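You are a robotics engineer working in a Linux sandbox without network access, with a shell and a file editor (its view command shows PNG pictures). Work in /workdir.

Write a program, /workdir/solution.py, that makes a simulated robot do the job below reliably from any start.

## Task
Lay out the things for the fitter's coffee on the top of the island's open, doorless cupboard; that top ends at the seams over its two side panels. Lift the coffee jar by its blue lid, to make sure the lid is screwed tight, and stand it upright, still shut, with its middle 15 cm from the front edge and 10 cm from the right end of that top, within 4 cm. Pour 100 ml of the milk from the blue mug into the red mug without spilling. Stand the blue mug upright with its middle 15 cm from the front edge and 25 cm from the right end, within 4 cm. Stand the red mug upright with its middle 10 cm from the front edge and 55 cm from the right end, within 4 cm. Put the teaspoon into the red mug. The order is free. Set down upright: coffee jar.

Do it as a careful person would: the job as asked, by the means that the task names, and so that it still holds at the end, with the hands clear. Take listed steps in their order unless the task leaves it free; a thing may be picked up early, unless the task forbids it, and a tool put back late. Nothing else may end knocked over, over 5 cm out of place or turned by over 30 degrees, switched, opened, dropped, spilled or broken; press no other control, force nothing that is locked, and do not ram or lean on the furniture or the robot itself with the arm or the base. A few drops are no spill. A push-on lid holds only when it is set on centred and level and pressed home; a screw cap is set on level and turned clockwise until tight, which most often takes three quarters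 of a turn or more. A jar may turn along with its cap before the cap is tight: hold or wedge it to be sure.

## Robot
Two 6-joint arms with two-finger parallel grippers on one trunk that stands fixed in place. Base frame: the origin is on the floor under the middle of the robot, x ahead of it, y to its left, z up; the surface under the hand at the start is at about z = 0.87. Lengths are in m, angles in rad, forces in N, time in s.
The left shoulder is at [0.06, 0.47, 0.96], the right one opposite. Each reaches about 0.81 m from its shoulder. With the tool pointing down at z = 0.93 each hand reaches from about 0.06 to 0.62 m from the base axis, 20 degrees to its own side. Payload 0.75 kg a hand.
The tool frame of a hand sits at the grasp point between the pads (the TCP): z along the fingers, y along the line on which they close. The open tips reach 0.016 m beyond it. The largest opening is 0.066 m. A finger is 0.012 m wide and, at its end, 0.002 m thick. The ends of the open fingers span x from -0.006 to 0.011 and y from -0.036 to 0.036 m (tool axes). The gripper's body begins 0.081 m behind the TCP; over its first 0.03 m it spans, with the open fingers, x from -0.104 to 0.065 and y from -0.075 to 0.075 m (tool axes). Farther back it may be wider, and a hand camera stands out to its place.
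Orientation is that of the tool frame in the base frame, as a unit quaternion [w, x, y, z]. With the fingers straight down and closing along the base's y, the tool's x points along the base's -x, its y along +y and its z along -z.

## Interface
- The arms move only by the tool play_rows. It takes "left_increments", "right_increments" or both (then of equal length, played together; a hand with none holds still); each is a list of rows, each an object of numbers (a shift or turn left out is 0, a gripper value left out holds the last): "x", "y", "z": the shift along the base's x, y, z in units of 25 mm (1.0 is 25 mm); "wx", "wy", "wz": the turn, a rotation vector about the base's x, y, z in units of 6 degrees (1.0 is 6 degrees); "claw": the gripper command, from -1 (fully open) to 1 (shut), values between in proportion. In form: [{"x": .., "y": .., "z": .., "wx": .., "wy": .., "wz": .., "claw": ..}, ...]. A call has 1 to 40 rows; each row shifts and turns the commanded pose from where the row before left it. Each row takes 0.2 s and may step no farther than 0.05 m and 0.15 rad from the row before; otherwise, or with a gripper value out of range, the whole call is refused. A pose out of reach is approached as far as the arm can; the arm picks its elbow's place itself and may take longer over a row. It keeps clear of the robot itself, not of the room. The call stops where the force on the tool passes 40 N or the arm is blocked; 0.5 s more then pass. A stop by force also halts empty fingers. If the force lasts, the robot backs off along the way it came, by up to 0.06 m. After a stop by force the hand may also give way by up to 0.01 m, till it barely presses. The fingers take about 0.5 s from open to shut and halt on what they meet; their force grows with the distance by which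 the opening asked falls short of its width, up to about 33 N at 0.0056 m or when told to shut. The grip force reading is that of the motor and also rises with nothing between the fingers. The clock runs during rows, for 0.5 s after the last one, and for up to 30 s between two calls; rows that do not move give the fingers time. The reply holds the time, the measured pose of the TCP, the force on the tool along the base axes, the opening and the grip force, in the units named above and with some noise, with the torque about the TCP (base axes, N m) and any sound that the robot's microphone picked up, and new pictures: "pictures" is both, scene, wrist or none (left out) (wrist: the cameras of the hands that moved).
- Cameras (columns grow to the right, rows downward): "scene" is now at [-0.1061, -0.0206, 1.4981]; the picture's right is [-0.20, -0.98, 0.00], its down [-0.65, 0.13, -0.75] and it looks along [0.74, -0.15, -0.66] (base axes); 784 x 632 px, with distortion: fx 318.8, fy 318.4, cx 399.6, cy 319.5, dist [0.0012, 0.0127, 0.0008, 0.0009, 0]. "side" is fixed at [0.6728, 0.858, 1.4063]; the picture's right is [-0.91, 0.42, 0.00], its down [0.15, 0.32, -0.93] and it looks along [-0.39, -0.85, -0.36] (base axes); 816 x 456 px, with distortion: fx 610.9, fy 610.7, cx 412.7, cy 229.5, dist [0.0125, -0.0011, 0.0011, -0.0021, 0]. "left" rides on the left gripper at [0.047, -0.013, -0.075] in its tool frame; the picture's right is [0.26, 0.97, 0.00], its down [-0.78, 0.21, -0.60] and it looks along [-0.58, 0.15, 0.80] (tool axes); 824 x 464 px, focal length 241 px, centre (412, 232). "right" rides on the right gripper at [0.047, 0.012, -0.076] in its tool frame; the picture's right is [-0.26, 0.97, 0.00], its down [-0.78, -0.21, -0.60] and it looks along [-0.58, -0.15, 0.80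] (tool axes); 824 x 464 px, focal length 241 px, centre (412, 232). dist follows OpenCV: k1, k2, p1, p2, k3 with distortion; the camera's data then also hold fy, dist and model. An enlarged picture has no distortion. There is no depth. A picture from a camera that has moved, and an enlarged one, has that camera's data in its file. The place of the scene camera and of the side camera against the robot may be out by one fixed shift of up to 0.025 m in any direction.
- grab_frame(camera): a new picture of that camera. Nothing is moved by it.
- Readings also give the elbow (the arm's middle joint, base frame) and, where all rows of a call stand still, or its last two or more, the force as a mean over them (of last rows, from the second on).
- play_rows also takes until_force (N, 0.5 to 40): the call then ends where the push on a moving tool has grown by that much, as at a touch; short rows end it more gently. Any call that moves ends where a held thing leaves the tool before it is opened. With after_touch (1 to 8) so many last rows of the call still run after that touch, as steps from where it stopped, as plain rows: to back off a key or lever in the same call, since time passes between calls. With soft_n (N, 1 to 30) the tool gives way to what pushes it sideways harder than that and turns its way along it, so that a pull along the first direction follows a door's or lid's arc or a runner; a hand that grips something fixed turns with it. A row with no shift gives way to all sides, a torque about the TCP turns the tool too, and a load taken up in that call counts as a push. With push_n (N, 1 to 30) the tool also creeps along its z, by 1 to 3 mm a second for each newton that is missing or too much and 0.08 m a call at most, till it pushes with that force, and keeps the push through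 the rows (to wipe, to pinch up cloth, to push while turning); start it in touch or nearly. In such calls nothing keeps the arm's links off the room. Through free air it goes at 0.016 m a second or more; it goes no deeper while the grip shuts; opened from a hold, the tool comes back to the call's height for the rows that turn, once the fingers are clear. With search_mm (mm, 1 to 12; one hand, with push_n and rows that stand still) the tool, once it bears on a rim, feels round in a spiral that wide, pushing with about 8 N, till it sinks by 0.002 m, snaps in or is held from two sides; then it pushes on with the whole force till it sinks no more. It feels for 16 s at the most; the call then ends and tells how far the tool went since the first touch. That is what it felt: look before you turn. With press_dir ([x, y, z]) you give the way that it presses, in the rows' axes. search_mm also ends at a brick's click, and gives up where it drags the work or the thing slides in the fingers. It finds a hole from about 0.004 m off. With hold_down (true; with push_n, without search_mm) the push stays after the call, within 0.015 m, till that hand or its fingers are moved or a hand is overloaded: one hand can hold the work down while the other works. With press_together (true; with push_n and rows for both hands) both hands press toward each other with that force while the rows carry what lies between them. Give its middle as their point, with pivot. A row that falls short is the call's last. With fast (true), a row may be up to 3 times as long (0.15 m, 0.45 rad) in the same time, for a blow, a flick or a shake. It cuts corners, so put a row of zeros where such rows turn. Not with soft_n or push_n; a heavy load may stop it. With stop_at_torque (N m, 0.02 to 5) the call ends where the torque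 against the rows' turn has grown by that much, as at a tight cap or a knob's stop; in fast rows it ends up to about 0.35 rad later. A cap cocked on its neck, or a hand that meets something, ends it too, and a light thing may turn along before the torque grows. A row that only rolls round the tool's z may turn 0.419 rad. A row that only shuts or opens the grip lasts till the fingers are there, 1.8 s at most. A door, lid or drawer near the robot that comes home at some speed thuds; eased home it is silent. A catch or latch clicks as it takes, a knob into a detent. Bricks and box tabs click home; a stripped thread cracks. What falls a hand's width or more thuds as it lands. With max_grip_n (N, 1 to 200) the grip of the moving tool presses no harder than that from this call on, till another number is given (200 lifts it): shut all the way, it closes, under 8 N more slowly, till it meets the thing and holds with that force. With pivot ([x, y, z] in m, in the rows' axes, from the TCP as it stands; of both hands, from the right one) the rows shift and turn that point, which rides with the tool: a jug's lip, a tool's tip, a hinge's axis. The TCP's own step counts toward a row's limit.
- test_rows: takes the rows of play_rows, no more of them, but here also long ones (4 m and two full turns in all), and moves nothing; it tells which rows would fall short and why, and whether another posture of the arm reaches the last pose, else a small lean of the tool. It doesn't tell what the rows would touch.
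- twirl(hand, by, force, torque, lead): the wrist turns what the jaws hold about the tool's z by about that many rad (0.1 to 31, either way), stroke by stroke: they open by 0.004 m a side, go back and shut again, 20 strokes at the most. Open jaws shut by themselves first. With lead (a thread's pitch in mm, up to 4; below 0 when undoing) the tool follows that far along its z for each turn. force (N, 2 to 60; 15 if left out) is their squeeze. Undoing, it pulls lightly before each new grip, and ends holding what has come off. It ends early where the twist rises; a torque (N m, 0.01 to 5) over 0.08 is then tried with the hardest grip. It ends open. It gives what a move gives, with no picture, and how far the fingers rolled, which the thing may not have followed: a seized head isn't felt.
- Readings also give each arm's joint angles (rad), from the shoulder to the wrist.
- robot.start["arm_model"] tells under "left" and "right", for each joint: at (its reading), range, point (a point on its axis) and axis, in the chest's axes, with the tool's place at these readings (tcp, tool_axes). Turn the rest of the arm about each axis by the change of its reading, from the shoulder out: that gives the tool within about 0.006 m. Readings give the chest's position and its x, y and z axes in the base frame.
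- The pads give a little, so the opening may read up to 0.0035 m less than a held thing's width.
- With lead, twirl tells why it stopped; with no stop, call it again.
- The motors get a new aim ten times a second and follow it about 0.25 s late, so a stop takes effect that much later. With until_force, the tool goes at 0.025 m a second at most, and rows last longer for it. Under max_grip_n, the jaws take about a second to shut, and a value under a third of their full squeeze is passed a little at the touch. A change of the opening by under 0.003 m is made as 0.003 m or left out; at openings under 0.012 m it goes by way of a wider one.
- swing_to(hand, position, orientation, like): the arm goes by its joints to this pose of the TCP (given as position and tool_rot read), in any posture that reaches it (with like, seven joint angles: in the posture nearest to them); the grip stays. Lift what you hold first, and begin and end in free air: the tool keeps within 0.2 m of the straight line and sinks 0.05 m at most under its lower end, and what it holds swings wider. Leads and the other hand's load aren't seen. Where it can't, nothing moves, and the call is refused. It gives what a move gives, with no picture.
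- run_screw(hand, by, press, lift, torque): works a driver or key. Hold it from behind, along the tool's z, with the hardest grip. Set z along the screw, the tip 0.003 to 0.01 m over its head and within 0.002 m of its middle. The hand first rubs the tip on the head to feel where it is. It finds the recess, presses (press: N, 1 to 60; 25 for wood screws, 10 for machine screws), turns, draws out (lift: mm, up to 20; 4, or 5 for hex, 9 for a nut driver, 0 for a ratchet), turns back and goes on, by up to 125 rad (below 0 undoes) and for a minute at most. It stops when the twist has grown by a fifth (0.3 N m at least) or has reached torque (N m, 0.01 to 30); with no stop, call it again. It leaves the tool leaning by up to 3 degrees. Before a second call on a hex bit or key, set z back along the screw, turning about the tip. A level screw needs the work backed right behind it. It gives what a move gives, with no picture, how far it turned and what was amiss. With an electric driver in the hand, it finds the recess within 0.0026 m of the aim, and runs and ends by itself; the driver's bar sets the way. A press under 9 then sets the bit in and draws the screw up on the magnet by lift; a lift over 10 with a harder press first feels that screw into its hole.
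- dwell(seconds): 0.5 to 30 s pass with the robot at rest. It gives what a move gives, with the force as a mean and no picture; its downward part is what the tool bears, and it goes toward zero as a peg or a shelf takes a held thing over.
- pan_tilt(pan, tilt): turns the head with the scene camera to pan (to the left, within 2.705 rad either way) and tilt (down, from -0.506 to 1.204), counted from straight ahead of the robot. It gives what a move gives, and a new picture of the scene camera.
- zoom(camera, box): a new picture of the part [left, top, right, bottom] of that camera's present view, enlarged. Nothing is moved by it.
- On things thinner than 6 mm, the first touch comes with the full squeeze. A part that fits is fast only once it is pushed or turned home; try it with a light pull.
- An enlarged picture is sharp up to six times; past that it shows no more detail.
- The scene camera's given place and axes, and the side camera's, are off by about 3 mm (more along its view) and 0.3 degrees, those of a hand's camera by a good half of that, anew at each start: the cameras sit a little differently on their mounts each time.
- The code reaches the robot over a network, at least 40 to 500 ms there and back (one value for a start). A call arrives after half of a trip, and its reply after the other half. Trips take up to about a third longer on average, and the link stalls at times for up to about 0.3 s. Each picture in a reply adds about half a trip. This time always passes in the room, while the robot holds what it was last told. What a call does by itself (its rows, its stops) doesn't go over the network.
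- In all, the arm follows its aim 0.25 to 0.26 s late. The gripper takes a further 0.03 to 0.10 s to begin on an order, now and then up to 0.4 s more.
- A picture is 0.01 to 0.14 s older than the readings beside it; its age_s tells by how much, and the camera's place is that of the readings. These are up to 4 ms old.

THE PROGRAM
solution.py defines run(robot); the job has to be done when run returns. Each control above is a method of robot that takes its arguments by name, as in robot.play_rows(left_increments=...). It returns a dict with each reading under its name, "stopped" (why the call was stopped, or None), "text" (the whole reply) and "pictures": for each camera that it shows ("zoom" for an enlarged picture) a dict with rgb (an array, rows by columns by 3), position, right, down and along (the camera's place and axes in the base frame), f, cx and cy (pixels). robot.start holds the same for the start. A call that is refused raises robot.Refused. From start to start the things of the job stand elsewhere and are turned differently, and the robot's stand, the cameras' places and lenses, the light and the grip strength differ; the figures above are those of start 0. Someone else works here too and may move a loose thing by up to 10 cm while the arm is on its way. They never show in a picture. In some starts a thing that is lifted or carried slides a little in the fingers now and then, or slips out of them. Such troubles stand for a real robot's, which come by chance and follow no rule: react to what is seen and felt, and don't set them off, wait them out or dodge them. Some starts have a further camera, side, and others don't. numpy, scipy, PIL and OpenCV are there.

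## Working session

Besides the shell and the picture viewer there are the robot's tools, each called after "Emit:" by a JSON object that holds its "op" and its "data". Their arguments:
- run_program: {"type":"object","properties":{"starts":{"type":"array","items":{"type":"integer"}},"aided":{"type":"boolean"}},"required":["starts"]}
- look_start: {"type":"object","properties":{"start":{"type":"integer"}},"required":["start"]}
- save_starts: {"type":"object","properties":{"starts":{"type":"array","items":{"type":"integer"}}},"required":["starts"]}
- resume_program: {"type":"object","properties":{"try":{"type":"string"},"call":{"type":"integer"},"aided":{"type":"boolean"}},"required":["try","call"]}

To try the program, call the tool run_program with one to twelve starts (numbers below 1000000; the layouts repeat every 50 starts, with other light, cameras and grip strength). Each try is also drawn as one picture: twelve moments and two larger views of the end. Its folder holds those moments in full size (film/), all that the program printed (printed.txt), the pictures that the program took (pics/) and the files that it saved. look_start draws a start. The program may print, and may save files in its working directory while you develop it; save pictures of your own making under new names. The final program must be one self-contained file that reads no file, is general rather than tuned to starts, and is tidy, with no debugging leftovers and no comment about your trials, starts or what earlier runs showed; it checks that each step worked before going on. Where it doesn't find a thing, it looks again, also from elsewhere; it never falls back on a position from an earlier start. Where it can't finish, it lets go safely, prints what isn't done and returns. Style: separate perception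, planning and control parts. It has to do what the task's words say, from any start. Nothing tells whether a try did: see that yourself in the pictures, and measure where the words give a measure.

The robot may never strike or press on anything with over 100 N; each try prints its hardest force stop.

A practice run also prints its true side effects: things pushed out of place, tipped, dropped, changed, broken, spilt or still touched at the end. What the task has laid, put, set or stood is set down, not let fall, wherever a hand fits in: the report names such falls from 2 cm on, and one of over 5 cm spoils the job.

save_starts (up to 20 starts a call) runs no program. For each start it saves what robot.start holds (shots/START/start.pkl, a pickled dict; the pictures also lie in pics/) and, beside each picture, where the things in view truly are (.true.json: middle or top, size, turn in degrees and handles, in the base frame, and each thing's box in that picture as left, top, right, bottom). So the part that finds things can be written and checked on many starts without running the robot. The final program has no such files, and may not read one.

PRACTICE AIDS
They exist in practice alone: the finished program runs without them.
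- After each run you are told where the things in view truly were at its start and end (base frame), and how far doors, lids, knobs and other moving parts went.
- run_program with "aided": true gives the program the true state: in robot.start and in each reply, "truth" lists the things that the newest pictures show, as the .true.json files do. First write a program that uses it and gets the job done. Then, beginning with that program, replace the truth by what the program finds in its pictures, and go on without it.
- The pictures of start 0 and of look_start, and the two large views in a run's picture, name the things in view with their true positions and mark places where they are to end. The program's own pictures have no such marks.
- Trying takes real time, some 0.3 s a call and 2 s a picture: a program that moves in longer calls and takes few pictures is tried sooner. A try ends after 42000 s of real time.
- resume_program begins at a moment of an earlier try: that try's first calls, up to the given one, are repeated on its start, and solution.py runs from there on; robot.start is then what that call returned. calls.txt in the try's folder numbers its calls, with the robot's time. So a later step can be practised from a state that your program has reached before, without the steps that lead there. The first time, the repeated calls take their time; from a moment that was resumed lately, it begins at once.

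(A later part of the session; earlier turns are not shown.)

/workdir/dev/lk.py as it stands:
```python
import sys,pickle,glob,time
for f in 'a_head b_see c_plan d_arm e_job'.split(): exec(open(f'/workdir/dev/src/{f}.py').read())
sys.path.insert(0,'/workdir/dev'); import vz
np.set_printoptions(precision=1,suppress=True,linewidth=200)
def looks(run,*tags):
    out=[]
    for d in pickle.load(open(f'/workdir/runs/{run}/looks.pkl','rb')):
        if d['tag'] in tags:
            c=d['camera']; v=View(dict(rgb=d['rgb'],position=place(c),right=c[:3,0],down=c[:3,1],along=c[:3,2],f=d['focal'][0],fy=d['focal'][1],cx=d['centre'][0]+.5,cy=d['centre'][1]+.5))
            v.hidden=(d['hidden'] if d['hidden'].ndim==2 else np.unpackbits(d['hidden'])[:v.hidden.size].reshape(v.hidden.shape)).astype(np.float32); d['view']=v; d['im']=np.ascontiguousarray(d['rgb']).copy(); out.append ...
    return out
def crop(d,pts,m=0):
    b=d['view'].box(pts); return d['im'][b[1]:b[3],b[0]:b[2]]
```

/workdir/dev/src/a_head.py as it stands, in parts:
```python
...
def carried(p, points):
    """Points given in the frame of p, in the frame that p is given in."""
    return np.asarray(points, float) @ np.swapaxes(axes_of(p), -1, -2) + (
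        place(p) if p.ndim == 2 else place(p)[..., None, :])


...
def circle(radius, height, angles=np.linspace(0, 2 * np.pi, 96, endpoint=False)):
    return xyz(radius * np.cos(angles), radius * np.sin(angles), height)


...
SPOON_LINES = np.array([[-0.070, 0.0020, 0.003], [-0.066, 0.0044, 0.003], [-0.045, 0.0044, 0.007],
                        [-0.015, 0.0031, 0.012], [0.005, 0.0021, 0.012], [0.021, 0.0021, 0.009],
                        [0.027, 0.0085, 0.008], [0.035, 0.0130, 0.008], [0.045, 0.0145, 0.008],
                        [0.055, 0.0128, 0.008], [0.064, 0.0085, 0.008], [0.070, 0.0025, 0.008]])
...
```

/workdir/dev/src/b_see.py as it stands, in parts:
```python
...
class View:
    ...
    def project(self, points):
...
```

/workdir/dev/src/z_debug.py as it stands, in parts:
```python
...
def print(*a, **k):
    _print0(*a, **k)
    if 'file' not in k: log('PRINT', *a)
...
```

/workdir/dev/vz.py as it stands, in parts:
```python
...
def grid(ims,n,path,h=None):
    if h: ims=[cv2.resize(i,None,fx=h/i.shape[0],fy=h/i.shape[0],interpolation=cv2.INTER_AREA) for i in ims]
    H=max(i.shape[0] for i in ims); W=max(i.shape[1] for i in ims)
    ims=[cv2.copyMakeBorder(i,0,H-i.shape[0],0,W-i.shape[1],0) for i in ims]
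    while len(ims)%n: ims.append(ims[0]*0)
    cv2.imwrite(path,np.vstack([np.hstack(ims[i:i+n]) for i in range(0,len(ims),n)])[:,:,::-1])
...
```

Emit:
{"op": "run_program", "data": {"starts": [2,14,17,9,11,13], "aided": true}}

```text
start 2: the program ran to its end; ended at 330 s after 199 calls; force stops 0; side effects: none; picture: runs/025_start2/film.png
truly, at the start (base frame, m): coffee jar middle [0.484, -0.261, 0.951], turned -163.0 degrees; island open cupboard top top [0.4, -0.075, 0.87], turned -90.0 degrees; mug middle [0.402, 0.14, 0.917], turned 180.0 degrees; mug middle [0.392, -0.024, 0.917], turned -84.0 degrees; teaspoon middle [0.339, -0.12, 0.877], turned 175.0 degrees; lid middle [0.484, -0.261, 1.023], turned -163.0 degrees
truly, at the end (base frame, m): coffee jar middle [0.409, -0.302, 0.951], turned -160.0 degrees; island open cupboard top top [0.4, -0.075, 0.87], turned -90.0 degrees; mug middle [0.406, -0.151, 0.917], turned -107.0 degrees; mug middle [0.352, 0.153, 0.917], turned 153.0 degrees; teaspoon middle [0.38, 0.15, 0.936], turned -139.0 degrees; lid middle [0.409, -0.302, 1.023], turned -160.0 degrees; tool battery middle [0.536, 0.448, 0.908], turned -86.0 degrees; battery two release catch middle [0.542, 0.391, 0.908], turned to -0.0 degrees (shut 0.0, open 12.0); last cleat screw middle [0.57, 0.64, 0.926], slid to 0.0 (shut 0.0, open 0.018); long spirit level middle [0.599, -0.511, 0.898], turned 92.0 degrees
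truly, parts that move: battery two release catch turns from 0 (shut) to 12 (open) degrees: -0 at the start, -0 to -0 on the way, -0 at the end; last cleat screw slides from 0 (shut) to 18 (open) mm: 0 at the start, 0 to 0 on the way, 0 at the end; cordless drill chuck turns from 0 (shut) to 360 (open) degrees: -0 at the start, -0 to -0 on the way, -0 at the end; cordless drill trigger slides from 0 (shut) to 9 (open) mm: -0 at the start, -0 to -0 on the way, -0 at the end
While pouring the milk: the blue mug may have been moved.
The coffee things are laid out.

start 14: the program ran to its end; ended at 817 s after 491 calls; force stops 0; side effects: none; picture: runs/025_start14/film.png
truly, at the start (base frame, m): coffee jar middle [0.503, -0.152, 0.951], turned 169.0 degrees; island open cupboard top top [0.4, -0.025, 0.87], turned -90.0 degrees; mug middle [0.411, 0.238, 0.917], turned 53.0 degrees; mug middle [0.449, 0.085, 0.917], turned 14.0 degrees; teaspoon middle [0.338, -0.08, 0.877], turned -72.0 degrees; lid middle [0.503, -0.152, 1.023], turned 169.0 degrees
truly, at the end (base frame, m): coffee jar middle [0.413, -0.257, 0.951], turned -178.0 degrees; island open cupboard top top [0.4, -0.025, 0.87], turned -90.0 degrees; mug middle [0.412, -0.116, 0.917], turned -104.0 degrees; mug middle [0.365, 0.205, 0.917], turned 77.0 degrees; teaspoon middle [0.369, 0.198, 0.936], turned -150.0 degrees; lid middle [0.413, -0.257, 1.023], turned -178.0 degrees; tool battery middle [0.536, 0.498, 0.908], turned -86.0 degrees; battery two release catch middle [0.542, 0.441, 0.908], turned to -0.0 degrees (shut 0.0, open 12.0); long spirit level middle [0.599, -0.462, 0.898], turned 92.0 degrees; last cleat screw middle [0.57, 0.69, 0.926], slid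 to 0.0 (shut 0.0, open 0.018)
truly, parts that move: battery two release catch turns from 0 (shut) to 12 (open) degrees: -0 at the start, -0 to -0 on the way, -0 at the end; last cleat screw slides from 0 (shut) to 18 (open) mm: 0 at the start, 0 to 0 on the way, 0 at the end; cordless drill chuck turns from 0 (shut) to 360 (open) degrees: -0 at the start, -0 to -0 on the way, -0 at the end; cordless drill trigger slides from 0 (shut) to 9 (open) mm: -0 at the start, -0 to -0 on the way, -0 at the end
While putting the spoon into the red mug: the fingers missed the teaspoon.
While putting the spoon into the red mug: the fingers missed the teaspoon.
While putting the spoon into the red mug: the fingers missed the teaspoon.
While putting the spoon into the red mug: the fingers missed the teaspoon.
While standing the blue mug in its place: the blue mug doesn't sit in the fingers as it should.
While putting the spoon into the red mug: the red mug may have been moved.
The coffee things are laid out.

start 17: the program ran to its end; ended at 524 s after 233 calls; force stops 0; side effects: none; picture: runs/025_start17/film.png
truly, at the start (base frame, m): coffee jar middle [0.451, -0.094, 0.951], turned 166.0 degrees; island open cupboard top top [0.45, -0.075, 0.87], turned -90.0 degrees; mug middle [0.511, 0.137, 0.917], turned -10.0 degrees; mug middle [0.504, 0.017, 0.917], turned -1.0 degrees; teaspoon middle [0.336, -0.107, 0.877], turned 98.0 degrees; lid middle [0.451, -0.094, 1.023], turned 166.0 degrees
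truly, at the end (base frame, m): coffee jar middle [0.458, -0.3, 0.951], turned 151.0 degrees; island open cupboard top top [0.45, -0.075, 0.87], turned -90.0 degrees; mug middle [0.469, -0.159, 0.917], turned -59.0 degrees; mug middle [0.411, 0.161, 0.917], turned 40.0 degrees; teaspoon middle [0.389, 0.134, 0.938], turned 75.0 degrees; lid middle [0.458, -0.3, 1.023], turned 151.0 degrees; tool battery middle [0.586, 0.448, 0.908], turned -86.0 degrees; battery two release catch middle [0.592, 0.391, 0.908], turned to -0.0 degrees (shut 0.0, open 12.0)
truly, parts that move: battery two release catch turns from 0 (shut) to 12 (open) degrees: -0 at the start, -0 to -0 on the way, -0 at the end; cordless drill trigger slides from 0 (shut) to 9 (open) mm: -0 at the start, -0 to -0 on the way, -0 at the end; cordless drill chuck turns from 0 (shut) to 360 (open) degrees: -0 at the start, -0 to -0 on the way, -0 at the end
While putting the spoon into the red mug: no way was found to handle the teaspoon.
While putting the spoon into the red mug: no way was found to handle the teaspoon.
While putting the spoon into the red mug: no way was found to handle the teaspoon.
While putting the spoon into the red mug: no way was found to handle the teaspoon.
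The coffee things are laid out.

start 9: the program ran to its end; ended at 1026 s after 452 calls; force stops 0; side effects: tea mug2 tipped; spilled 98 ml or g; something was spilt; picture: runs/025_start9/film.png
truly, at the start (base frame, m): coffee jar middle [0.382, -0.239, 0.951], turned -119.0 degrees; island open cupboard top top [0.35, -0.125, 0.87], turned -90.0 degrees; mug middle [0.409, 0.108, 0.917], turned -166.0 degrees; mug middle [0.37, -0.03, 0.917], turned 45.0 degrees; teaspoon middle [0.251, -0.139, 0.877], turned -99.0 degrees; lid middle [0.382, -0.239, 1.023], turned -119.0 degrees; tool battery middle [0.486, 0.398, 0.908], turned -86.0 degrees; battery two release catch middle [0.492, 0.341, 0.908], turned to -0.0 degrees (shut 0.0, open 12.0); cordless drill middle [0.602, 0.419, 0.903], turned -86.0 degrees; cordless drill trigger middle [0.614, 0.391, 0.902], slid to -0.0 (shut 0.0, open 0.009)
truly, at the end (base frame, m): coffee jar middle [0.363, -0.353, 0.951], turned -133.0 degrees; island open cupboard top top [0.35, -0.125, 0.87], turned -90.0 degrees; mug middle [0.362, -0.2, 0.917], turned 148.0 degrees; mug middle [0.376, 0.175, 0.9], turned -19.0 degrees; teaspoon middle [0.363, 0.227, 0.88], turned -93.0 degrees; lid middle [0.363, -0.353, 1.023], turned -133.0 degrees; tool battery middle [0.486, 0.398, 0.908], turned -86.0 degrees; last cleat screw middle [0.52, 0.59, 0.926], slid to 0.0 (shut 0.0, open 0.018); battery two release catch middle [0.492, 0.341, 0.908], turned to -0.0 degrees (shut 0.0, open 12.0); long spirit level middle [0.549, -0.561, 0.898], turned 92.0 degrees; middle cleat screw middle [0.52, 0.71, 0.926], slid to 0.0 (shut 0.0, open 0.018); cordless drill middle [0.602, 0.419, 0.903], turned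 -86.0 degrees; cordless drill trigger middle [0.614, 0.391, 0.902], slid to -0.0 (shut 0.0, open 0.009); cleat panel middle [0.56, 0.71, 0.889], turned -90.0 degrees
truly, parts that move: battery two release catch turns from 0 (shut) to 12 (open) degrees: -0 at the start, -0 to -0 on the way, -0 at the end; cordless drill trigger slides from 0 (shut) to 9 (open) mm: -0 at the start, -0 to -0 on the way, -0 at the end; last cleat screw slides from 0 (shut) to 18 (open) mm: 0 at the start, 0 to 0 on the way, 0 at the end; middle cleat screw slides from 0 (shut) to 18 (open) mm: 0 at the start, 0 to 0 on the way, 0 at the end; cordless drill chuck turns from 0 (shut) to 360 (open) degrees: -0 at the start, -0 to -0 on the way, -0 at the end
While putting the spoon into the red mug: the teaspoon slipped out of the fingers.
While putting the spoon into the red mug: a thing can't be found.
While putting the spoon into the red mug: a thing can't be found.
While putting the spoon into the red mug: a thing can't be found.
While putting the spoon into the red mug: a thing can't be found.
While standing the red mug in its place: a thing can't be found.
While standing the red mug in its place: a thing can't be found.
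While standing the red mug in its place: a thing can't be found.
While standing the red mug in its place: a thing can't be found.
While putting the spoon into the red mug: a thing can't be found.
While putting the spoon into the red mug: a thing can't be found.
While putting the spoon into the red mug: a thing can't be found.
While putting the spoon into the red mug: a thing can't be found.
While standing the red mug in its place: a thing can't be found.
While standing the red mug in its place: a thing can't be found.
While standing the red mug in its place: a thing can't be found.
While standing the red mug in its place: a thing can't be found.
While putting the spoon into the red mug: a thing can't be found.
While putting the spoon into the red mug: a thing can't be found.
While putting the spoon into the red mug: a thing can't be found.
While putting the spoon into the red mug: a thing can't be found.
Not done: standing the red mug in its place; putting the spoon into the red mug.

start 11: the program ran to its end; ended at 429 s after 223 calls; force stops 3, the hardest at 40 N; side effects: none; picture: runs/025_start11/film.png
truly, at the start (base frame, m): coffee jar middle [0.443, -0.169, 0.951], turned 129.0 degrees; island open cupboard top top [0.4, -0.075, 0.87], turned -90.0 degrees; mug middle [0.455, 0.172, 0.917], turned 126.0 degrees; mug middle [0.44, 0.006, 0.917], turned 66.0 degrees; teaspoon middle [0.3, -0.092, 0.877], turned -65.0 degrees; lid middle [0.443, -0.169, 1.023], turned 129.0 degrees; tool battery middle [0.536, 0.448, 0.908], turned -86.0 degrees; battery two release catch middle [0.542, 0.391, 0.908], turned to -0.0 degrees (shut 0.0, open 12.0)
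truly, at the end (base frame, m): coffee jar middle [0.407, -0.302, 0.951], turned 114.0 degrees; island open cupboard top top [0.4, -0.075, 0.87], turned -90.0 degrees; mug middle [0.373, -0.184, 0.917], turned -53.0 degrees; mug middle [0.369, 0.158, 0.917], turned 73.0 degrees; teaspoon middle [0.384, 0.13, 0.941], turned 157.0 degrees; lid middle [0.407, -0.302, 1.023], turned 114.0 degrees; tool battery middle [0.536, 0.448, 0.908], turned -86.0 degrees; battery two release catch middle [0.542, 0.391, 0.908], turned to -0.0 degrees (shut 0.0, open 12.0); last cleat screw middle [0.57, 0.64, 0.926], slid to 0.0 (shut 0.0, open 0.018); long spirit level middle [0.599, -0.511, 0.898], turned 92.0 degrees
truly, parts that move: battery two release catch turns from 0 (shut) to 12 (open) degrees: -0 at the start, -0 to -0 on the way, -0 at the end; last cleat screw slides from 0 (shut) to 18 (open) mm: 0 at the start, 0 to 0 on the way, 0 at the end; cordless drill trigger slides from 0 (shut) to 9 (open) mm: -0 at the start, -0 to -0 on the way, -0 at the end; cordless drill chuck turns from 0 (shut) to 360 (open) degrees: -0 at the start, -0 to -0 on the way, -0 at the end; cordless drill direction switch slides from 0 (shut) to 14 (open) mm: 0 at the start, 0 to 0 on the way, 0 at the end
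While putting the spoon into the red mug: the red mug is not where it was seen.
While standing the blue mug in its place: the blue mug doesn't sit in the fingers as it should.
While freeing the right arm: the right arm stopped: stopped in row 4 (right hand): the force on the tool passed its limit at 40 N (the readings are from after the stop); the commanded pose is now the measured one.
While freeing the right arm: the right arm stopped: stopped in row 3 (right hand): the force on the tool passed its limit at 40 N (the readings are from after the stop); the commanded pose is now the measured one.
While freeing the right arm: the right arm stopped: stopped in row 3 (right hand): the force on the tool passed its limit at 40 N (the readings are from after the stop); the commanded pose is now the measured one.
Giving up: the blue mug slipped out of the fingers.
Not done: standing the blue mug in its place.

start 13: the program ran to its end; ended at 383 s after 227 calls; force stops 0; side effects: none; picture: runs/025_start13/film.png
truly, at the start (base frame, m): coffee jar middle [0.407, -0.164, 0.951], turned -162.0 degrees; island open cupboard top top [0.35, -0.125, 0.87], turned -90.0 degrees; mug middle [0.301, 0.155, 0.917], turned 170.0 degrees; mug middle [0.33, 0.024, 0.917], turned 111.0 degrees; teaspoon middle [0.266, -0.232, 0.877], turned 135.0 degrees; lid middle [0.407, -0.164, 1.023], turned -162.0 degrees; tool battery middle [0.486, 0.398, 0.908], turned -86.0 degrees; last cleat screw middle [0.52, 0.59, 0.926], slid to 0.0 (shut 0.0, open 0.018); battery two release catch middle [0.492, 0.341, 0.908], turned to -0.0 degrees (shut 0.0, open 12.0); middle cleat screw middle [0.52, 0.71, 0.926], slid to 0.0 (shut 0.0, open 0.018); cordless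 drill middle [0.602, 0.419, 0.903], turned -86.0 degrees; cordless drill trigger middle [0.614, 0.391, 0.902], slid to -0.0 (shut 0.0, open 0.009); cleat panel middle [0.56, 0.71, 0.889], turned -90.0 degrees
truly, at the end (base frame, m): coffee jar middle [0.362, -0.352, 0.951], turned -179.0 degrees; island open cupboard top top [0.35, -0.125, 0.87], turned -90.0 degrees; mug middle [0.37, -0.21, 0.917], turned -33.0 degrees; mug middle [0.311, 0.109, 0.917], turned 121.0 degrees; teaspoon middle [0.335, 0.108, 0.94], turned -135.0 degrees; lid middle [0.362, -0.352, 1.023], turned -179.0 degrees; tool battery middle [0.486, 0.398, 0.908], turned -86.0 degrees; last cleat screw middle [0.52, 0.59, 0.926], slid to 0.0 (shut 0.0, open 0.018); battery two release catch middle [0.492, 0.341, 0.908], turned to -0.0 degrees (shut 0.0, open 12.0); long spirit level middle [0.549, -0.561, 0.898], turned 92.0 degrees; middle cleat screw middle [0.52, 0.71, 0.926], slid to 0.0 (shut 0.0, open 0.018); cordless drill middle [0.602, 0.419, 0.903], turned -86.0 degrees; cordless drill trigger middle [0.614, 0.391, 0.902], slid to -0.0 (shut 0.0, open 0.009); cleat panel middle [0.56, 0.71, 0.889], turned -90.0 degrees
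truly, parts that move: last cleat screw slides from 0 (shut) to 18 (open) mm: 0 at the start, 0 to 0 on the way, 0 at the end; battery two release catch turns from 0 (shut) to 12 (open) degrees: -0 at the start, -0 to -0 on the way, -0 at the end; middle cleat screw slides from 0 (shut) to 18 (open) mm: 0 at the start, 0 to 0 on the way, 0 at the end; cordless drill trigger slides from 0 (shut) to 9 (open) mm: -0 at the start, -0 to -0 on the way, -0 at the end; cordless drill chuck turns from 0 (shut) to 360 (open) degrees: -0 at the start, -0 to -0 on the way, -0 at the end
The coffee things are laid out.
```

```bash
cd /workdir; grep -n "PLAN\|PRINT\|MOVED" runs/025_start9/log.txt | head -30; awk '/teaspoon Dip/{f=1} f' runs/025_start9/log.txt | head -60 | cut -c1-330
```

```text
3:[5 t7] PLAN right coffee jar Put lean 9 az 180 end [150. 100.]
23:[41 t60] PLAN left red mug Put lean 20 az 157 end [ 81.3 556.9]
37:[69 t114] PLAN left blue mug Pour lean 0 az -70 end 70.0
63:[113 t202] PLAN right teaspoon Dip lean 15 az 180 end [90. 74.]
78:[139 t247] PRINT While putting the spoon into the red mug: the teaspoon slipped out of the fingers.
82:[156 t288] PRINT While putting the spoon into the red mug: a thing can't be found.
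85:[169 t320] PRINT While putting the spoon into the red mug: a thing can't be found.
88:[182 t349] PRINT While putting the spoon into the red mug: a thing can't be found.
91:[195 t381] PRINT While putting the spoon into the red mug: a thing can't be found.
94:[208 t412] PLAN right blue mug Put lean 35 az 87 end [158.2 245.2]
103:[244 t498] PRINT While standing the red mug in its place: a thing can't be found.
106:[257 t532] PRINT While standing the red mug in its place: a thing can't be found.
109:[270 t564] PRINT While standing the red mug in its place: a thing can't be found.
112:[283 t597] PRINT While standing the red mug in its place: a thing can't be found.
115:[296 t630] PRINT While putting the spoon into the red mug: a thing can't be found.
118:[309 t663] PRINT While putting the spoon into the red mug: a thing can't be found.
121:[322 t697] PRINT While putting the spoon into the red mug: a thing can't be found.
124:[335 t729] PRINT While putting the spoon into the red mug: a thing can't be found.
127:[348 t762] PRINT While standing the red mug in its place: a thing can't be found.
130:[361 t795] PRINT While standing the red mug in its place: a thing can't be found.
133:[374 t829] PRINT While standing the red mug in its place: a thing can't be found.
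136:[387 t862] PRINT While standing the red mug in its place: a thing can't be found.
139:[400 t894] PRINT While putting the spoon into the red mug: a thing can't be found.
142:[413 t926] PRINT While putting the spoon into the red mug: a thing can't be found.
145:[426 t960] PRINT While putting the spoon into the red mug: a thing can't be found.
148:[439 t993] PRINT While putting the spoon into the red mug: a thing can't be found.
151:[452 t1026] PRINT Not done: standing the red mug in its place; putting the spoon into the red mug.
[113 t202] PLAN right teaspoon Dip lean 15 az 180 end [90. 74.]
[116 t211]  sight teaspoon 0.67 off [-12.6  -1.6   1.1] slant [-0.6  0.5 -0. ] head -97
[118 t215]  sight teaspoon 0.67 off [-13.   -1.1   1.1] slant [-0.6  0.5 -0. ] head -97
[125 t224]  touch exp 12.6 went 12.1 calls 4
[126 t226]  shut w 8.2 shift [0.8 0.  0.2]
[127 t228]  hold 0.67 w 8.2 moved [0. 0. 0.] [0. 0. 0.]
[127 t228]   path z [ 39  99 113 120 148 196 258 286 234] tilt [ 0  0 11 29 46 63 79 87 79]
[128 t234]  hold 0.67 w 8.2 moved [0. 0. 0.] [0. 0. 0.]
[130 t234]  sight red 0.54 off [-9.6 -4.6 -1.6] slant [-0.5  0.5 -0. ] head -40
[130 t234]   spoon believed [ 338.7  130.6 1076.9] 74 red [312.7 109.3 870. ] ([0.327, 0.147, 1.071], 109.0, 94) [([0.422, 0.067, 0.917], -139.0, 0), ([0.309, 0.095, 0.917], -42.0, 0)]
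[135 t240]   move right [ 2.7  0.5 -4.7] [ 0.4  0.3 -2.2] [-1.2  0.1  2.6] [-0.7 -0.5  3.6] [-0.1 -1.  -0.3]
[136 t240]  sight red 0.49 off [-11.2  -3.3  -1.4] slant [-0.9  0.1 -0. ] head -40
[136 t240]   spoon believed [ 343.8  123.3 1072.4] 74 red [312.7 109.3 870. ] ([0.332, 0.14, 1.067], 109.0, 94) [([0.422, 0.067, 0.917], -139.0, 0), ([0.309, 0.095, 0.917], -42.0, 0)]
[138 t243]   path z [193 171 149 126 104  82] tilt [74 74 74 74 74 74]
[139 t247] STOPPED stopped in row 17 (right hand): the held thing left the tool; the commanded pose [[0.265, 0.507, 1.158], [0.301, 0.114, 0.997]]
[139 t247] PRINT While putting the spoon into the red mug: the teaspoon slipped out of the fingers.
[139 t247] RECOVER [(None, False, 0.0659), ('teaspoon', True, 0.0)] fit 0.49
[142 t252]   move right [ 0. -0. -7.]
[156 t288] survey coffee[151  97]0 blue[221 530]-140 teaspoon[ 64 629]1
[156 t288] PRINT While putting the spoon into the red mug: a thing can't be found.
[156 t288] RECOVER [(None, False, 0.0659), (None, False, 0.0659)] fit 0.00
[169 t320] survey coffee[151  97]0 blue[222 530]-140 teaspoon[168 583]-169
[169 t320] PRINT While putting the spoon into the red mug: a thing can't be found.
[169 t320] RECOVER [(None, False, 0.0659), (None, False, 0.0659)] fit 0.00
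[182 t349] survey coffee[151  97]0 blue[222 530]-140 teaspoon[168 581]-168
[182 t349] PRINT While putting the spoon into the red mug: a thing can't be found.
[182 t349] RECOVER [(None, False, 0.0659), (None, False, 0.0659)] fit 0.00
[195 t381] survey coffee[151  97]0 blue[222 530]-140 teaspoon[168 579]-170
[195 t381] PRINT While putting the spoon into the red mug: a thing can't be found.
[195 t381] RECOVER [(None, False, 0.0659), (None, False, 0.0659)] fit 0.00
[208 t412] survey coffee[151  97]0 blue[222 530]-140 teaspoon[165 579]-168
[208 t412] PLAN right blue mug Put lean 35 az 87 end [158.2 245.2]
[211 t419]  sight blue 0.86 off [-16.9  -4.7   0.4] slant [-2.3 -0.2  0. ] head -140
[215 t426]  sight blue 0.92 off [-16.   -4.3   0.8] slant [-2.4  0.2 -0. ] head -140
[217 t431]  shut w 7.4 shift [0.2 1.9 0.9]
[219 t433]  hold 0.78 w 7.4 moved [-3.3  2.2  2.8] [-1.2  1.1 -0.8]
[221 t439]  hold 0.76 w 7.4 moved [ 0. -0. -0.] [-0.   0.2 -0. ]
[223 t439]  locate False 0.33 off [-16.   -4.3   0.8] slant [-2.4  0.2 -0. ] tilt 1.0
[227 t447]  touch exp 10.0 went 8.4 calls 3
[244 t498] survey coffee[151  97]0 blue[165 241]150
[244 t498] PRINT While standing the red mug in its place: a thing can't be found.
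[244 t498] RECOVER [(None, False, 0.0659), (None, False, 0.0659)] fit 0.13
[257 t532] survey coffee[151  97]0 blue[165 241]145
[257 t532] PRINT While standing the red mug in its place: a thing can't be found.
[257 t532] RECOVER [(None, False, 0.0659), (None, False, 0.0659)] fit 0.18
[270 t564] survey coffee[151  97]0 blue[165 241]145
[270 t564] PRINT While standing the red mug in its place: a thing can't be found.
[270 t564] RECOVER [(None, False, 0.0659), (None, False, 0.0659)] fit 0.17
[283 t597] survey coffee[151  97]0 blue[165 241]145
[283 t597] PRINT While standing the red mug in its place: a thing can't be found.
[283 t597] RECOVER [(None, False, 0.0659), (None, False, 0.0659)] fit 0.18
[296 t630] survey coffee[151  97]0 blue[165 241]145
[296 t630] PRINT While putting the spoon into the red mug: a thing can't be found.
[296 t630] RECOVER [(None, False, 0.0659), (None, False, 0.0659)] fit 0.19
[309 t663] survey coffee[151  97]0 blue[165 241]150
[309 t663] PRINT While putting the spoon into the red mug: a thing can't be found.
[309 t663] RECOVER [(None, False, 0.0659), (None, False, 0.0659)] fit 0.13
[322 t697] survey coffee[151  97]-0 blue[165 241]145
[322 t697] PRINT While putting the spoon into the red mug: a thing can't be found.
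[322 t697] RECOVER [(None, False, 0.0659), (None, False, 0.0659)] fit 0.19
```

View /workdir/runs/025_start9/film.png

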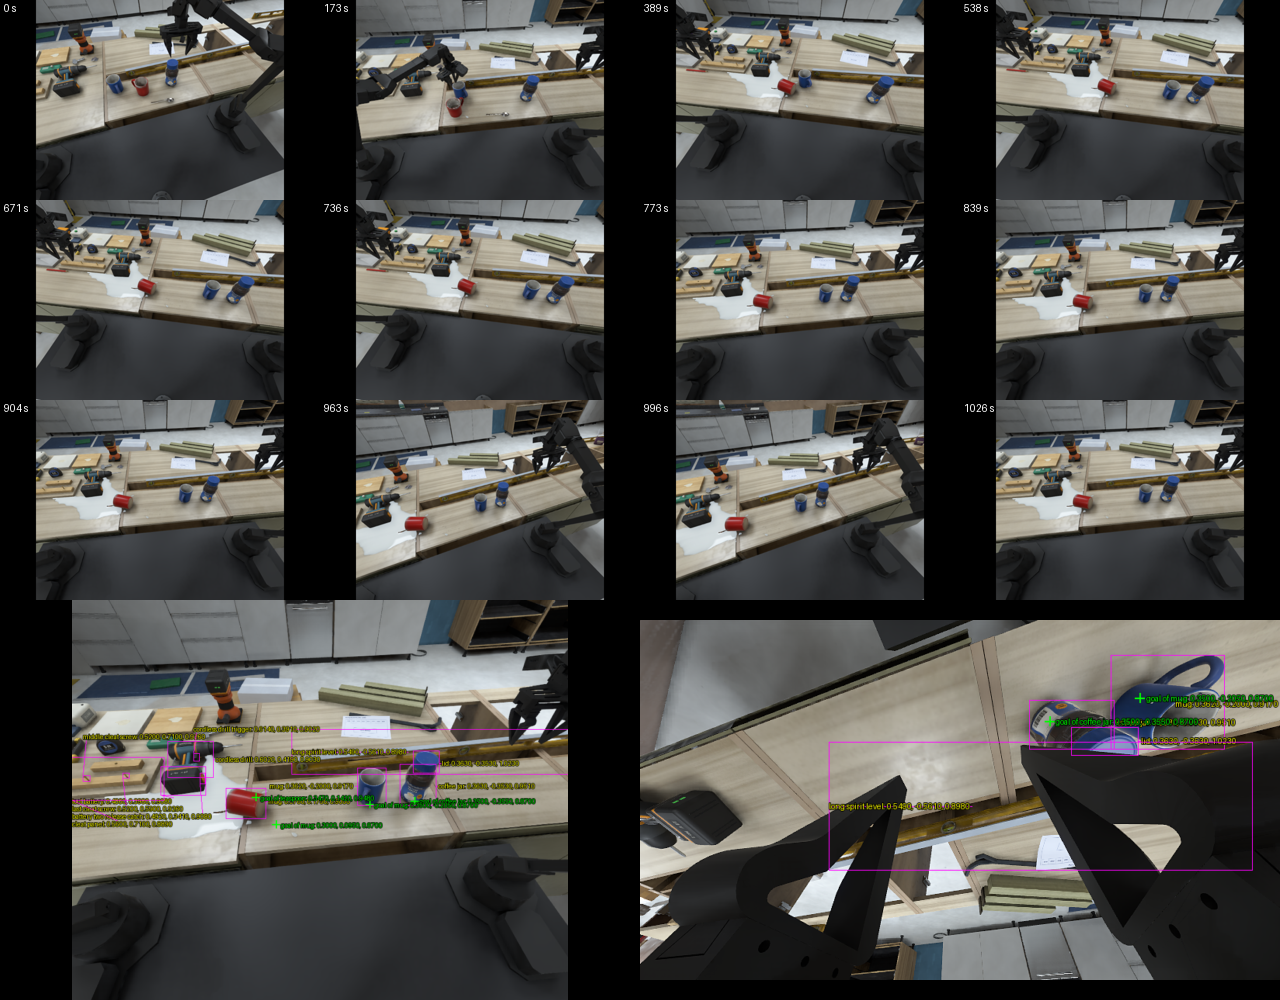

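```bash
cd /workdir; cat dev/vz.py; cat > /tmp/a.py <<'EOF'
exec(open('/workdir/dev/lk.py').read())
ims=[]
for run in ('025_start9','025_start2','025_start13','025_start17','025_start11','025_start14'):
    for d in looks(run,'dip')[:1]:
        v=d['view']; im=d['im']
        for x,half,h in SPOON_LINES:
            for s in(-1,1):
                px=v.project(carried(d['load'],np.array([x,s*half,h]))); cv2.circle(im,tuple(int(a) for a in px),3,(0,255,0),-1)
        ims.append(im); print(run,im.shape)
vz.grid(ims,'/tmp/a.png') if False else None
W=500
ims=[cv2.resize(i,(W,int(i.shape[0]*W/i.shape[1]))) for i in ims]; H=max(i.shape[0] for i in ims)
ims=[np.pad(i,((0,H-i.shape[0]),(0,0),(0,0))) for i in ims]; ims+=[ims[0]*0]*(-len(ims)%3)
cv2.imwrite('/tmp/a.png',np.vstack([np.hstack(ims[k:k+3]) for k in range(0,len(ims),3)])[...,::-1])
EOF
python3 /tmp/a.py; grep -h "spoon believed" runs/02[0-5]_*/log.txt | cut -c1-130; ls runs/025_start9/pics | head -80 | tr '\n' ' '
```

```text
import cv2, numpy as np, json, pickle
def load(path):
    c=json.load(open(path+'.json')); c={k:(np.array(v) if isinstance(v,list) else v) for k,v in c.items()}
    c['rgb']=cv2.imread(path+'.png')[:,:,::-1].copy(); return c
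def proj(c,P):
    d=np.atleast_2d(P)-c['position']; z=d@c['along']; x=d@c['right']/z; y=d@c['down']/z
    if 'dist' in c:
        k1,k2,p1,p2,k3=c['dist']; r=x*x+y*y; g=1+k1*r+k2*r*r+k3*r**3
        x,y=x*g+2*p1*x*y+p2*(r+2*x*x),y*g+p1*(r+2*y*y)+2*p2*x*y
    return np.c_[c['f']*x+c['cx'],c.get('fy',c['f'])*y+c['cy']]
def circ(c,r,z,n=90):
    a=np.linspace(0,2*np.pi,n); return np.c_[c[0]+r*np.cos(a),c[1]+r*np.sin(a),np.full(n,z)]
def draw(im,uv,col=(0,255,0),s=1):
    cv2.polylines(im,[np.round(((uv+0.5)*s-0.5)*16).astype(np.int32)],False,col,1,cv2.LINE_AA,4)
def axis(t):
    y=np.radians(t['yaw']); return np.array(t['centre'][:2])-0.019*np.array([np.cos(y),np.sin(y)])
def grid(ims,n,path,h=None):
    if h: ims=[cv2.resize(i,None,fx=h/i.shape[0],fy=h/i.shape[0],interpolation=cv2.INTER_AREA) for i in ims]
    H=max(i.shape[0] for i in ims); W=max(i.shape[1] for i in ims)
    ims=[cv2.copyMakeBorder(i,0,H-i.shape[0],0,W-i.shape[1],0) for i in ims]
    while len(ims)%n: ims.append(ims[0]*0)
    cv2.imwrite(path,np.vstack([np.hstack(ims[i:i+n]) for i in range(0,len(ims),n)])[:,:,::-1])
def plot(series,W=600,H=170,title=''):
    im=np.full((H,W,3),255,np.uint8); xs=np.concatenate([np.asarray(s[0],float) for s in series]); ys=np.concatenate([np.asarray(s[1],float) for s in series])
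    x0,x1,y0,y1=xs.min(),xs.max()+1e-9,np.nanmin(ys),np.nanmax(ys)+1e-9
    f=lambda x,y:np.c_[40+(np.asarray(x)-x0)/(x1-x0)*(W-50),H-15-(np.asarray(y)-y0)/(y1-y0)*(H-25)]
    def ticks(a,b,n):
        s=10**np.floor(np.log10((b-a)/n)); s*=[k for k in(1,2,5,10) if (b-a)/(s*k)<=n][0]; return np.arange(np.ceil(a/s)*s,b,s)
    for y in ticks(y0,y1,7):
        v=int(f([x0],[y])[0,1]); cv2.line(im,(40,v),(W,v),(220,220,220)); cv2.putText(im,f'{y:.4g}',(0,v+4),0,0.35,(0,0,0))
    for x in ticks(x0,x1,12):
        v=int(f([x],[y0])[0,0]); cv2.line(im,(v,0),(v,H-15),(230,230,230)); cv2.putText(im,f'{x:.4g}',(v-8,H-3),0,0.35,(0,0,0))
    for s,c in zip(series,[(0,0,255),(255,0,0),(0,150,0),(200,0,200),(0,170,200),(0,0,0)]*5):
        uv=f(s[0],s[1]); uv=uv[np.isfinite(uv).all(1)]
        if len(s)<3: draw(im,uv,c)
        if len(uv)<200 or len(s)>2:
            for u in uv: cv2.circle(im,tuple(u.astype(int)),2,c,-1)
    cv2.putText(im,title,(45,12),0,0.4,(0,0,0)); return im
025_start9 (464, 824, 3)
025_start2 (464, 824, 3)
025_start13 (464, 824, 3)
025_start17 (464, 824, 3)
025_start11 (464, 824, 3)
[310 t599]   spoon believed [ 391.5  109.1 1078.2] 73 red [388.2  89.4 870. ] ([0.369, 0.118, 1.088], -141.0, 71) [([0.422, -0.213
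[313 t603]   spoon believed [ 401.8   98.6 1071.1] 74 red [388.2  89.4 870. ] ([0.38, 0.106, 1.083], -141.0, 72) [([0.422, -0.213,
[127 t247]   spoon believed [ 377.5  139.4 1080. ] 72 red [358.3 151.8 870. ] ([0.375, 0.123, 1.08], 74.0, 76) [([0.415, 0.044, 0.
[133 t254]   spoon believed [ 358.7  135.7 1073.6] 74 red [358.3 151.8 870. ] ([0.357, 0.12, 1.073], 72.0, 77) [([0.415, 0.044, 0.
[171 t284]   spoon believed [ 374.8  174.3 1067.8] 73 red [366.1 160.7 870. ] ([0.371, 0.153, 1.068], -138.0, 74) [([0.478, 0.175,
[174 t287]   spoon believed [ 378.3  169.9 1072.4] 74 red [366.1 160.7 870. ] ([0.374, 0.149, 1.073], -132.0, 74) [([0.478, 0.175,
[195 t330]   spoon believed [ 324.    98.7 1070.9] 80 red [305.7  92.  870. ] ([0.342, 0.089, 1.059], -119.0, 86) [([0.31, -0.009,
[198 t333]   spoon believed [ 309.9  101.6 1072.9] 81 red [305.7  92.  870. ] ([0.328, 0.09, 1.066], -118.0, 86) [([0.31, -0.009, 
[219 t375]   spoon believed [ 379.1  202.8 1079.9] 73 red [355.2 192.  870. ] ([0.394, 0.198, 1.073], -179.0, 82) [([0.204, 0.001,
[223 t378]   spoon believed [ 370.6  190.  1075. ] 74 red [355.2 192.  870. ] ([0.386, 0.186, 1.067], -178.0, 83) [([0.204, 0.001,
[165 t267]   spoon believed [ 376.5  191.4 1073. ] 73 red [363.9 182.5 870. ] ([0.376, 0.203, 1.067], -163.0, 74) [([0.385, 0.067,
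[169 t271]   spoon believed [ 379.9  187.4 1075.4] 74 red [363.9 182.5 870. ] ([0.38, 0.198, 1.069], -164.0, 75) [([0.385, 0.067, 
[162 t278]   spoon believed [ 385.5  162.8 1072.4] 72 red [390.7 144.7 870. ] ([0.373, 0.161, 1.071], -147.0, 73) [([0.44, 0.039, 
[165 t280]   spoon believed [ 402.5  155.3 1076.4] 74 red [390.7 144.7 870. ] ([0.389, 0.154, 1.072], -148.0, 75) [([0.44, 0.039, 
[189 t353]   spoon believed [ 305.7  110.3 1073.9] 73 red [311.2  96.9 870. ] ([0.293, 0.11, 1.076], -88.0, 76) [([0.352, 0.213, 0
[193 t357]   spoon believed [ 307.3  113.5 1072.6] 74 red [311.2  96.9 870. ] ([0.294, 0.112, 1.075], -87.0, 77) [([0.352, 0.213, 
[187 t332]   spoon believed [ 383.1   92.3 1076.7] 73 red [367.   81.4 870. ] ([0.371, 0.098, 1.072], -156.0, 74) [([0.484, -0.156
[191 t335]   spoon believed [ 380.1   89.3 1069.7] 74 red [367.   81.4 870. ] ([0.368, 0.095, 1.068], -155.0, 75) [([0.484, -0.156
[148 t298]   spoon believed [ 398.6  117.1 1095.1] 74 red [396.7  99.  870. ] ([0.376, 0.125, 1.1], -147.0, 72) [([0.419, 0.003, 0
[151 t302]   spoon believed [ 409.7  107.  1072.4] 74 red [396.7  99.  870. ] ([0.388, 0.115, 1.077], -144.0, 71) [([0.419, 0.003,
[192 t332]   spoon believed [ 365.8  201.3 1076. ] 73 red [350.7 187.3 870. ] ([0.385, 0.197, 1.062], 164.0, 82) [([0.442, 0.093, 
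[195 t335]   spoon believed [ 366.1  181.3 1074.9] 74 red [350.7 187.3 870. ] ([0.385, 0.177, 1.06], 165.0, 84) [([0.442, 0.093, 0
[141 t242]   spoon believed [ 407.4  170.7 1070.9] 72 red [389.4 162.8 870. ] ([0.411, 0.159, 1.071], -134.0, 71) [([0.463, 0.042,
[145 t247]   spoon believed [ 402.1  173.8 1071. ] 73 red [389.4 162.8 870. ] ([0.404, 0.161, 1.071], -133.0, 73) [([0.463, 0.042,
[134 t240]   spoon believed [ 314.5  112.3 1072.8] 73 red [314.2  91.3 870. ] ([0.301, 0.113, 1.068], -102.0, 77) [([0.408, 0.022,
[140 t246]   spoon believed [ 315.3  105.9 1069.2] 74 red [314.2  91.3 870. ] ([0.301, 0.107, 1.064], -102.0, 77) [([0.408, 0.022,
[166 t321]   spoon believed [ 376.9  197.3 1071. ] 72 red [357.  155.9 870. ] ([0.383, 0.178, 1.06], 151.0, 77) [([0.415, 0.044, 0
[168 t324]   spoon believed [ 381.9  179.9 1073.8] 74 red [357.  155.9 870. ] ([0.388, 0.16, 1.064], 157.0, 79) [([0.415, 0.044, 0
[187 t312]   spoon believed [ 331.1   82.4 1076.3] 80 red [307.2  93.  870. ] ([0.346, 0.081, 1.07], -136.0, 81) [([0.309, -0.014,
[190 t315]   spoon believed [ 334.7   78.9 1076.3] 81 red [307.2  93.  870. ] ([0.35, 0.077, 1.07], -141.0, 82) [([0.309, -0.014, 
[442 t728]   spoon believed [ 365.5  221.7 1080.4] 72 red [347.6 187.8 870. ] ([0.37, 0.22, 1.08], -164.0, 75) [([0.303, -0.261, 0
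[445 t731]   spoon believed [ 360.6  219.  1075.4] 72 red [347.6 187.8 870. ] ([0.36, 0.219, 1.072], -156.0, 77) [([0.303, -0.261,
[218 t493]   spoon believed [ 422.5  144.2 1076.6] 73 red [393.6 163.7 870. ] ([0.423, 0.131, 1.074], 71.0, 74) [([0.469, -0.159, 
[222 t497]   spoon believed [ 418.2  140.6 1073.3] 74 red [393.6 163.7 870. ] ([0.419, 0.127, 1.07], 77.0, 75) [([0.469, -0.159, 0
[158 t261]   spoon believed [ 407.1  134.6 1072.8] 73 red [387.4 139.3 870. ] ([0.392, 0.133, 1.068], -153.0, 73) [([0.441, 0.034,
[162 t265]   spoon believed [ 421.2  128.3 1074.5] 74 red [387.4 139.3 870. ] ([0.404, 0.129, 1.07], -146.0, 75) [([0.441, 0.034, 
[130 t234]   spoon believed [ 338.7  130.6 1076.9] 74 red [312.7 109.3 870. ] ([0.327, 0.147, 1.071], 109.0, 94) [([0.422, 0.067, 
[136 t240]   spoon believed [ 343.8  123.3 1072.4] 74 red [312.7 109.3 870. ] ([0.332, 0.14, 1.067], 109.0, 94) [([0.422, 0.067, 0
000_left.json 000_left.png 000_right.json 000_right.png 000_scene.json 000_scene.png 000_side.json 000_side.png 004_scene.json 004_scene.png 005_zoom.json 005_zoom.png 006_zoom.json 006_zoom.png 009_zoom.json 009_zoom.png 010_zoom.json 010_zoom.png 013_zoom.json 013_zoom.png 018_zoom.json 018_zoom.png 020_zoom.json 020_zoom.png 023_zoom.json 023_zoom.png 025_zoom.json 025_zoom.png 029_zoom.json 029_zoom.png 031_zoom.json 031_zoom.png 032_zoom.json 032_zoom.png 035_zoom.json 035_zoom.png 037_zoom.json 037_zoom.png 050_zoom.json 050_zoom.png 053_zoom.json 053_zoom.png 054_zoom.json 054_zoom.png 059_zoom.json 059_zoom.png 064_zoom.json 064_zoom.png 066_zoom.json 066_zoom.png 067_zoom.json 067_zoom.png 069_zoom.json 069_zoom.png 079_zoom.json 079_zoom.png 080_zoom.json 080_zoom.png 083_zoom.json 083_zoom.png 085_zoom.json 085_zoom.png 088_zoom.json 088_zoom.png 089_zoom.json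 089_zoom.png 092_zoom.json 092_zoom.png 102_zoom.json 102_zoom.png 105_zoom.json 105_zoom.png 106_zoom.json 106_zoom.png 107_zoom.json 107_zoom.png 109_zoom.json 109_zoom.png 112_zoom.json 112_zoom.png 
```

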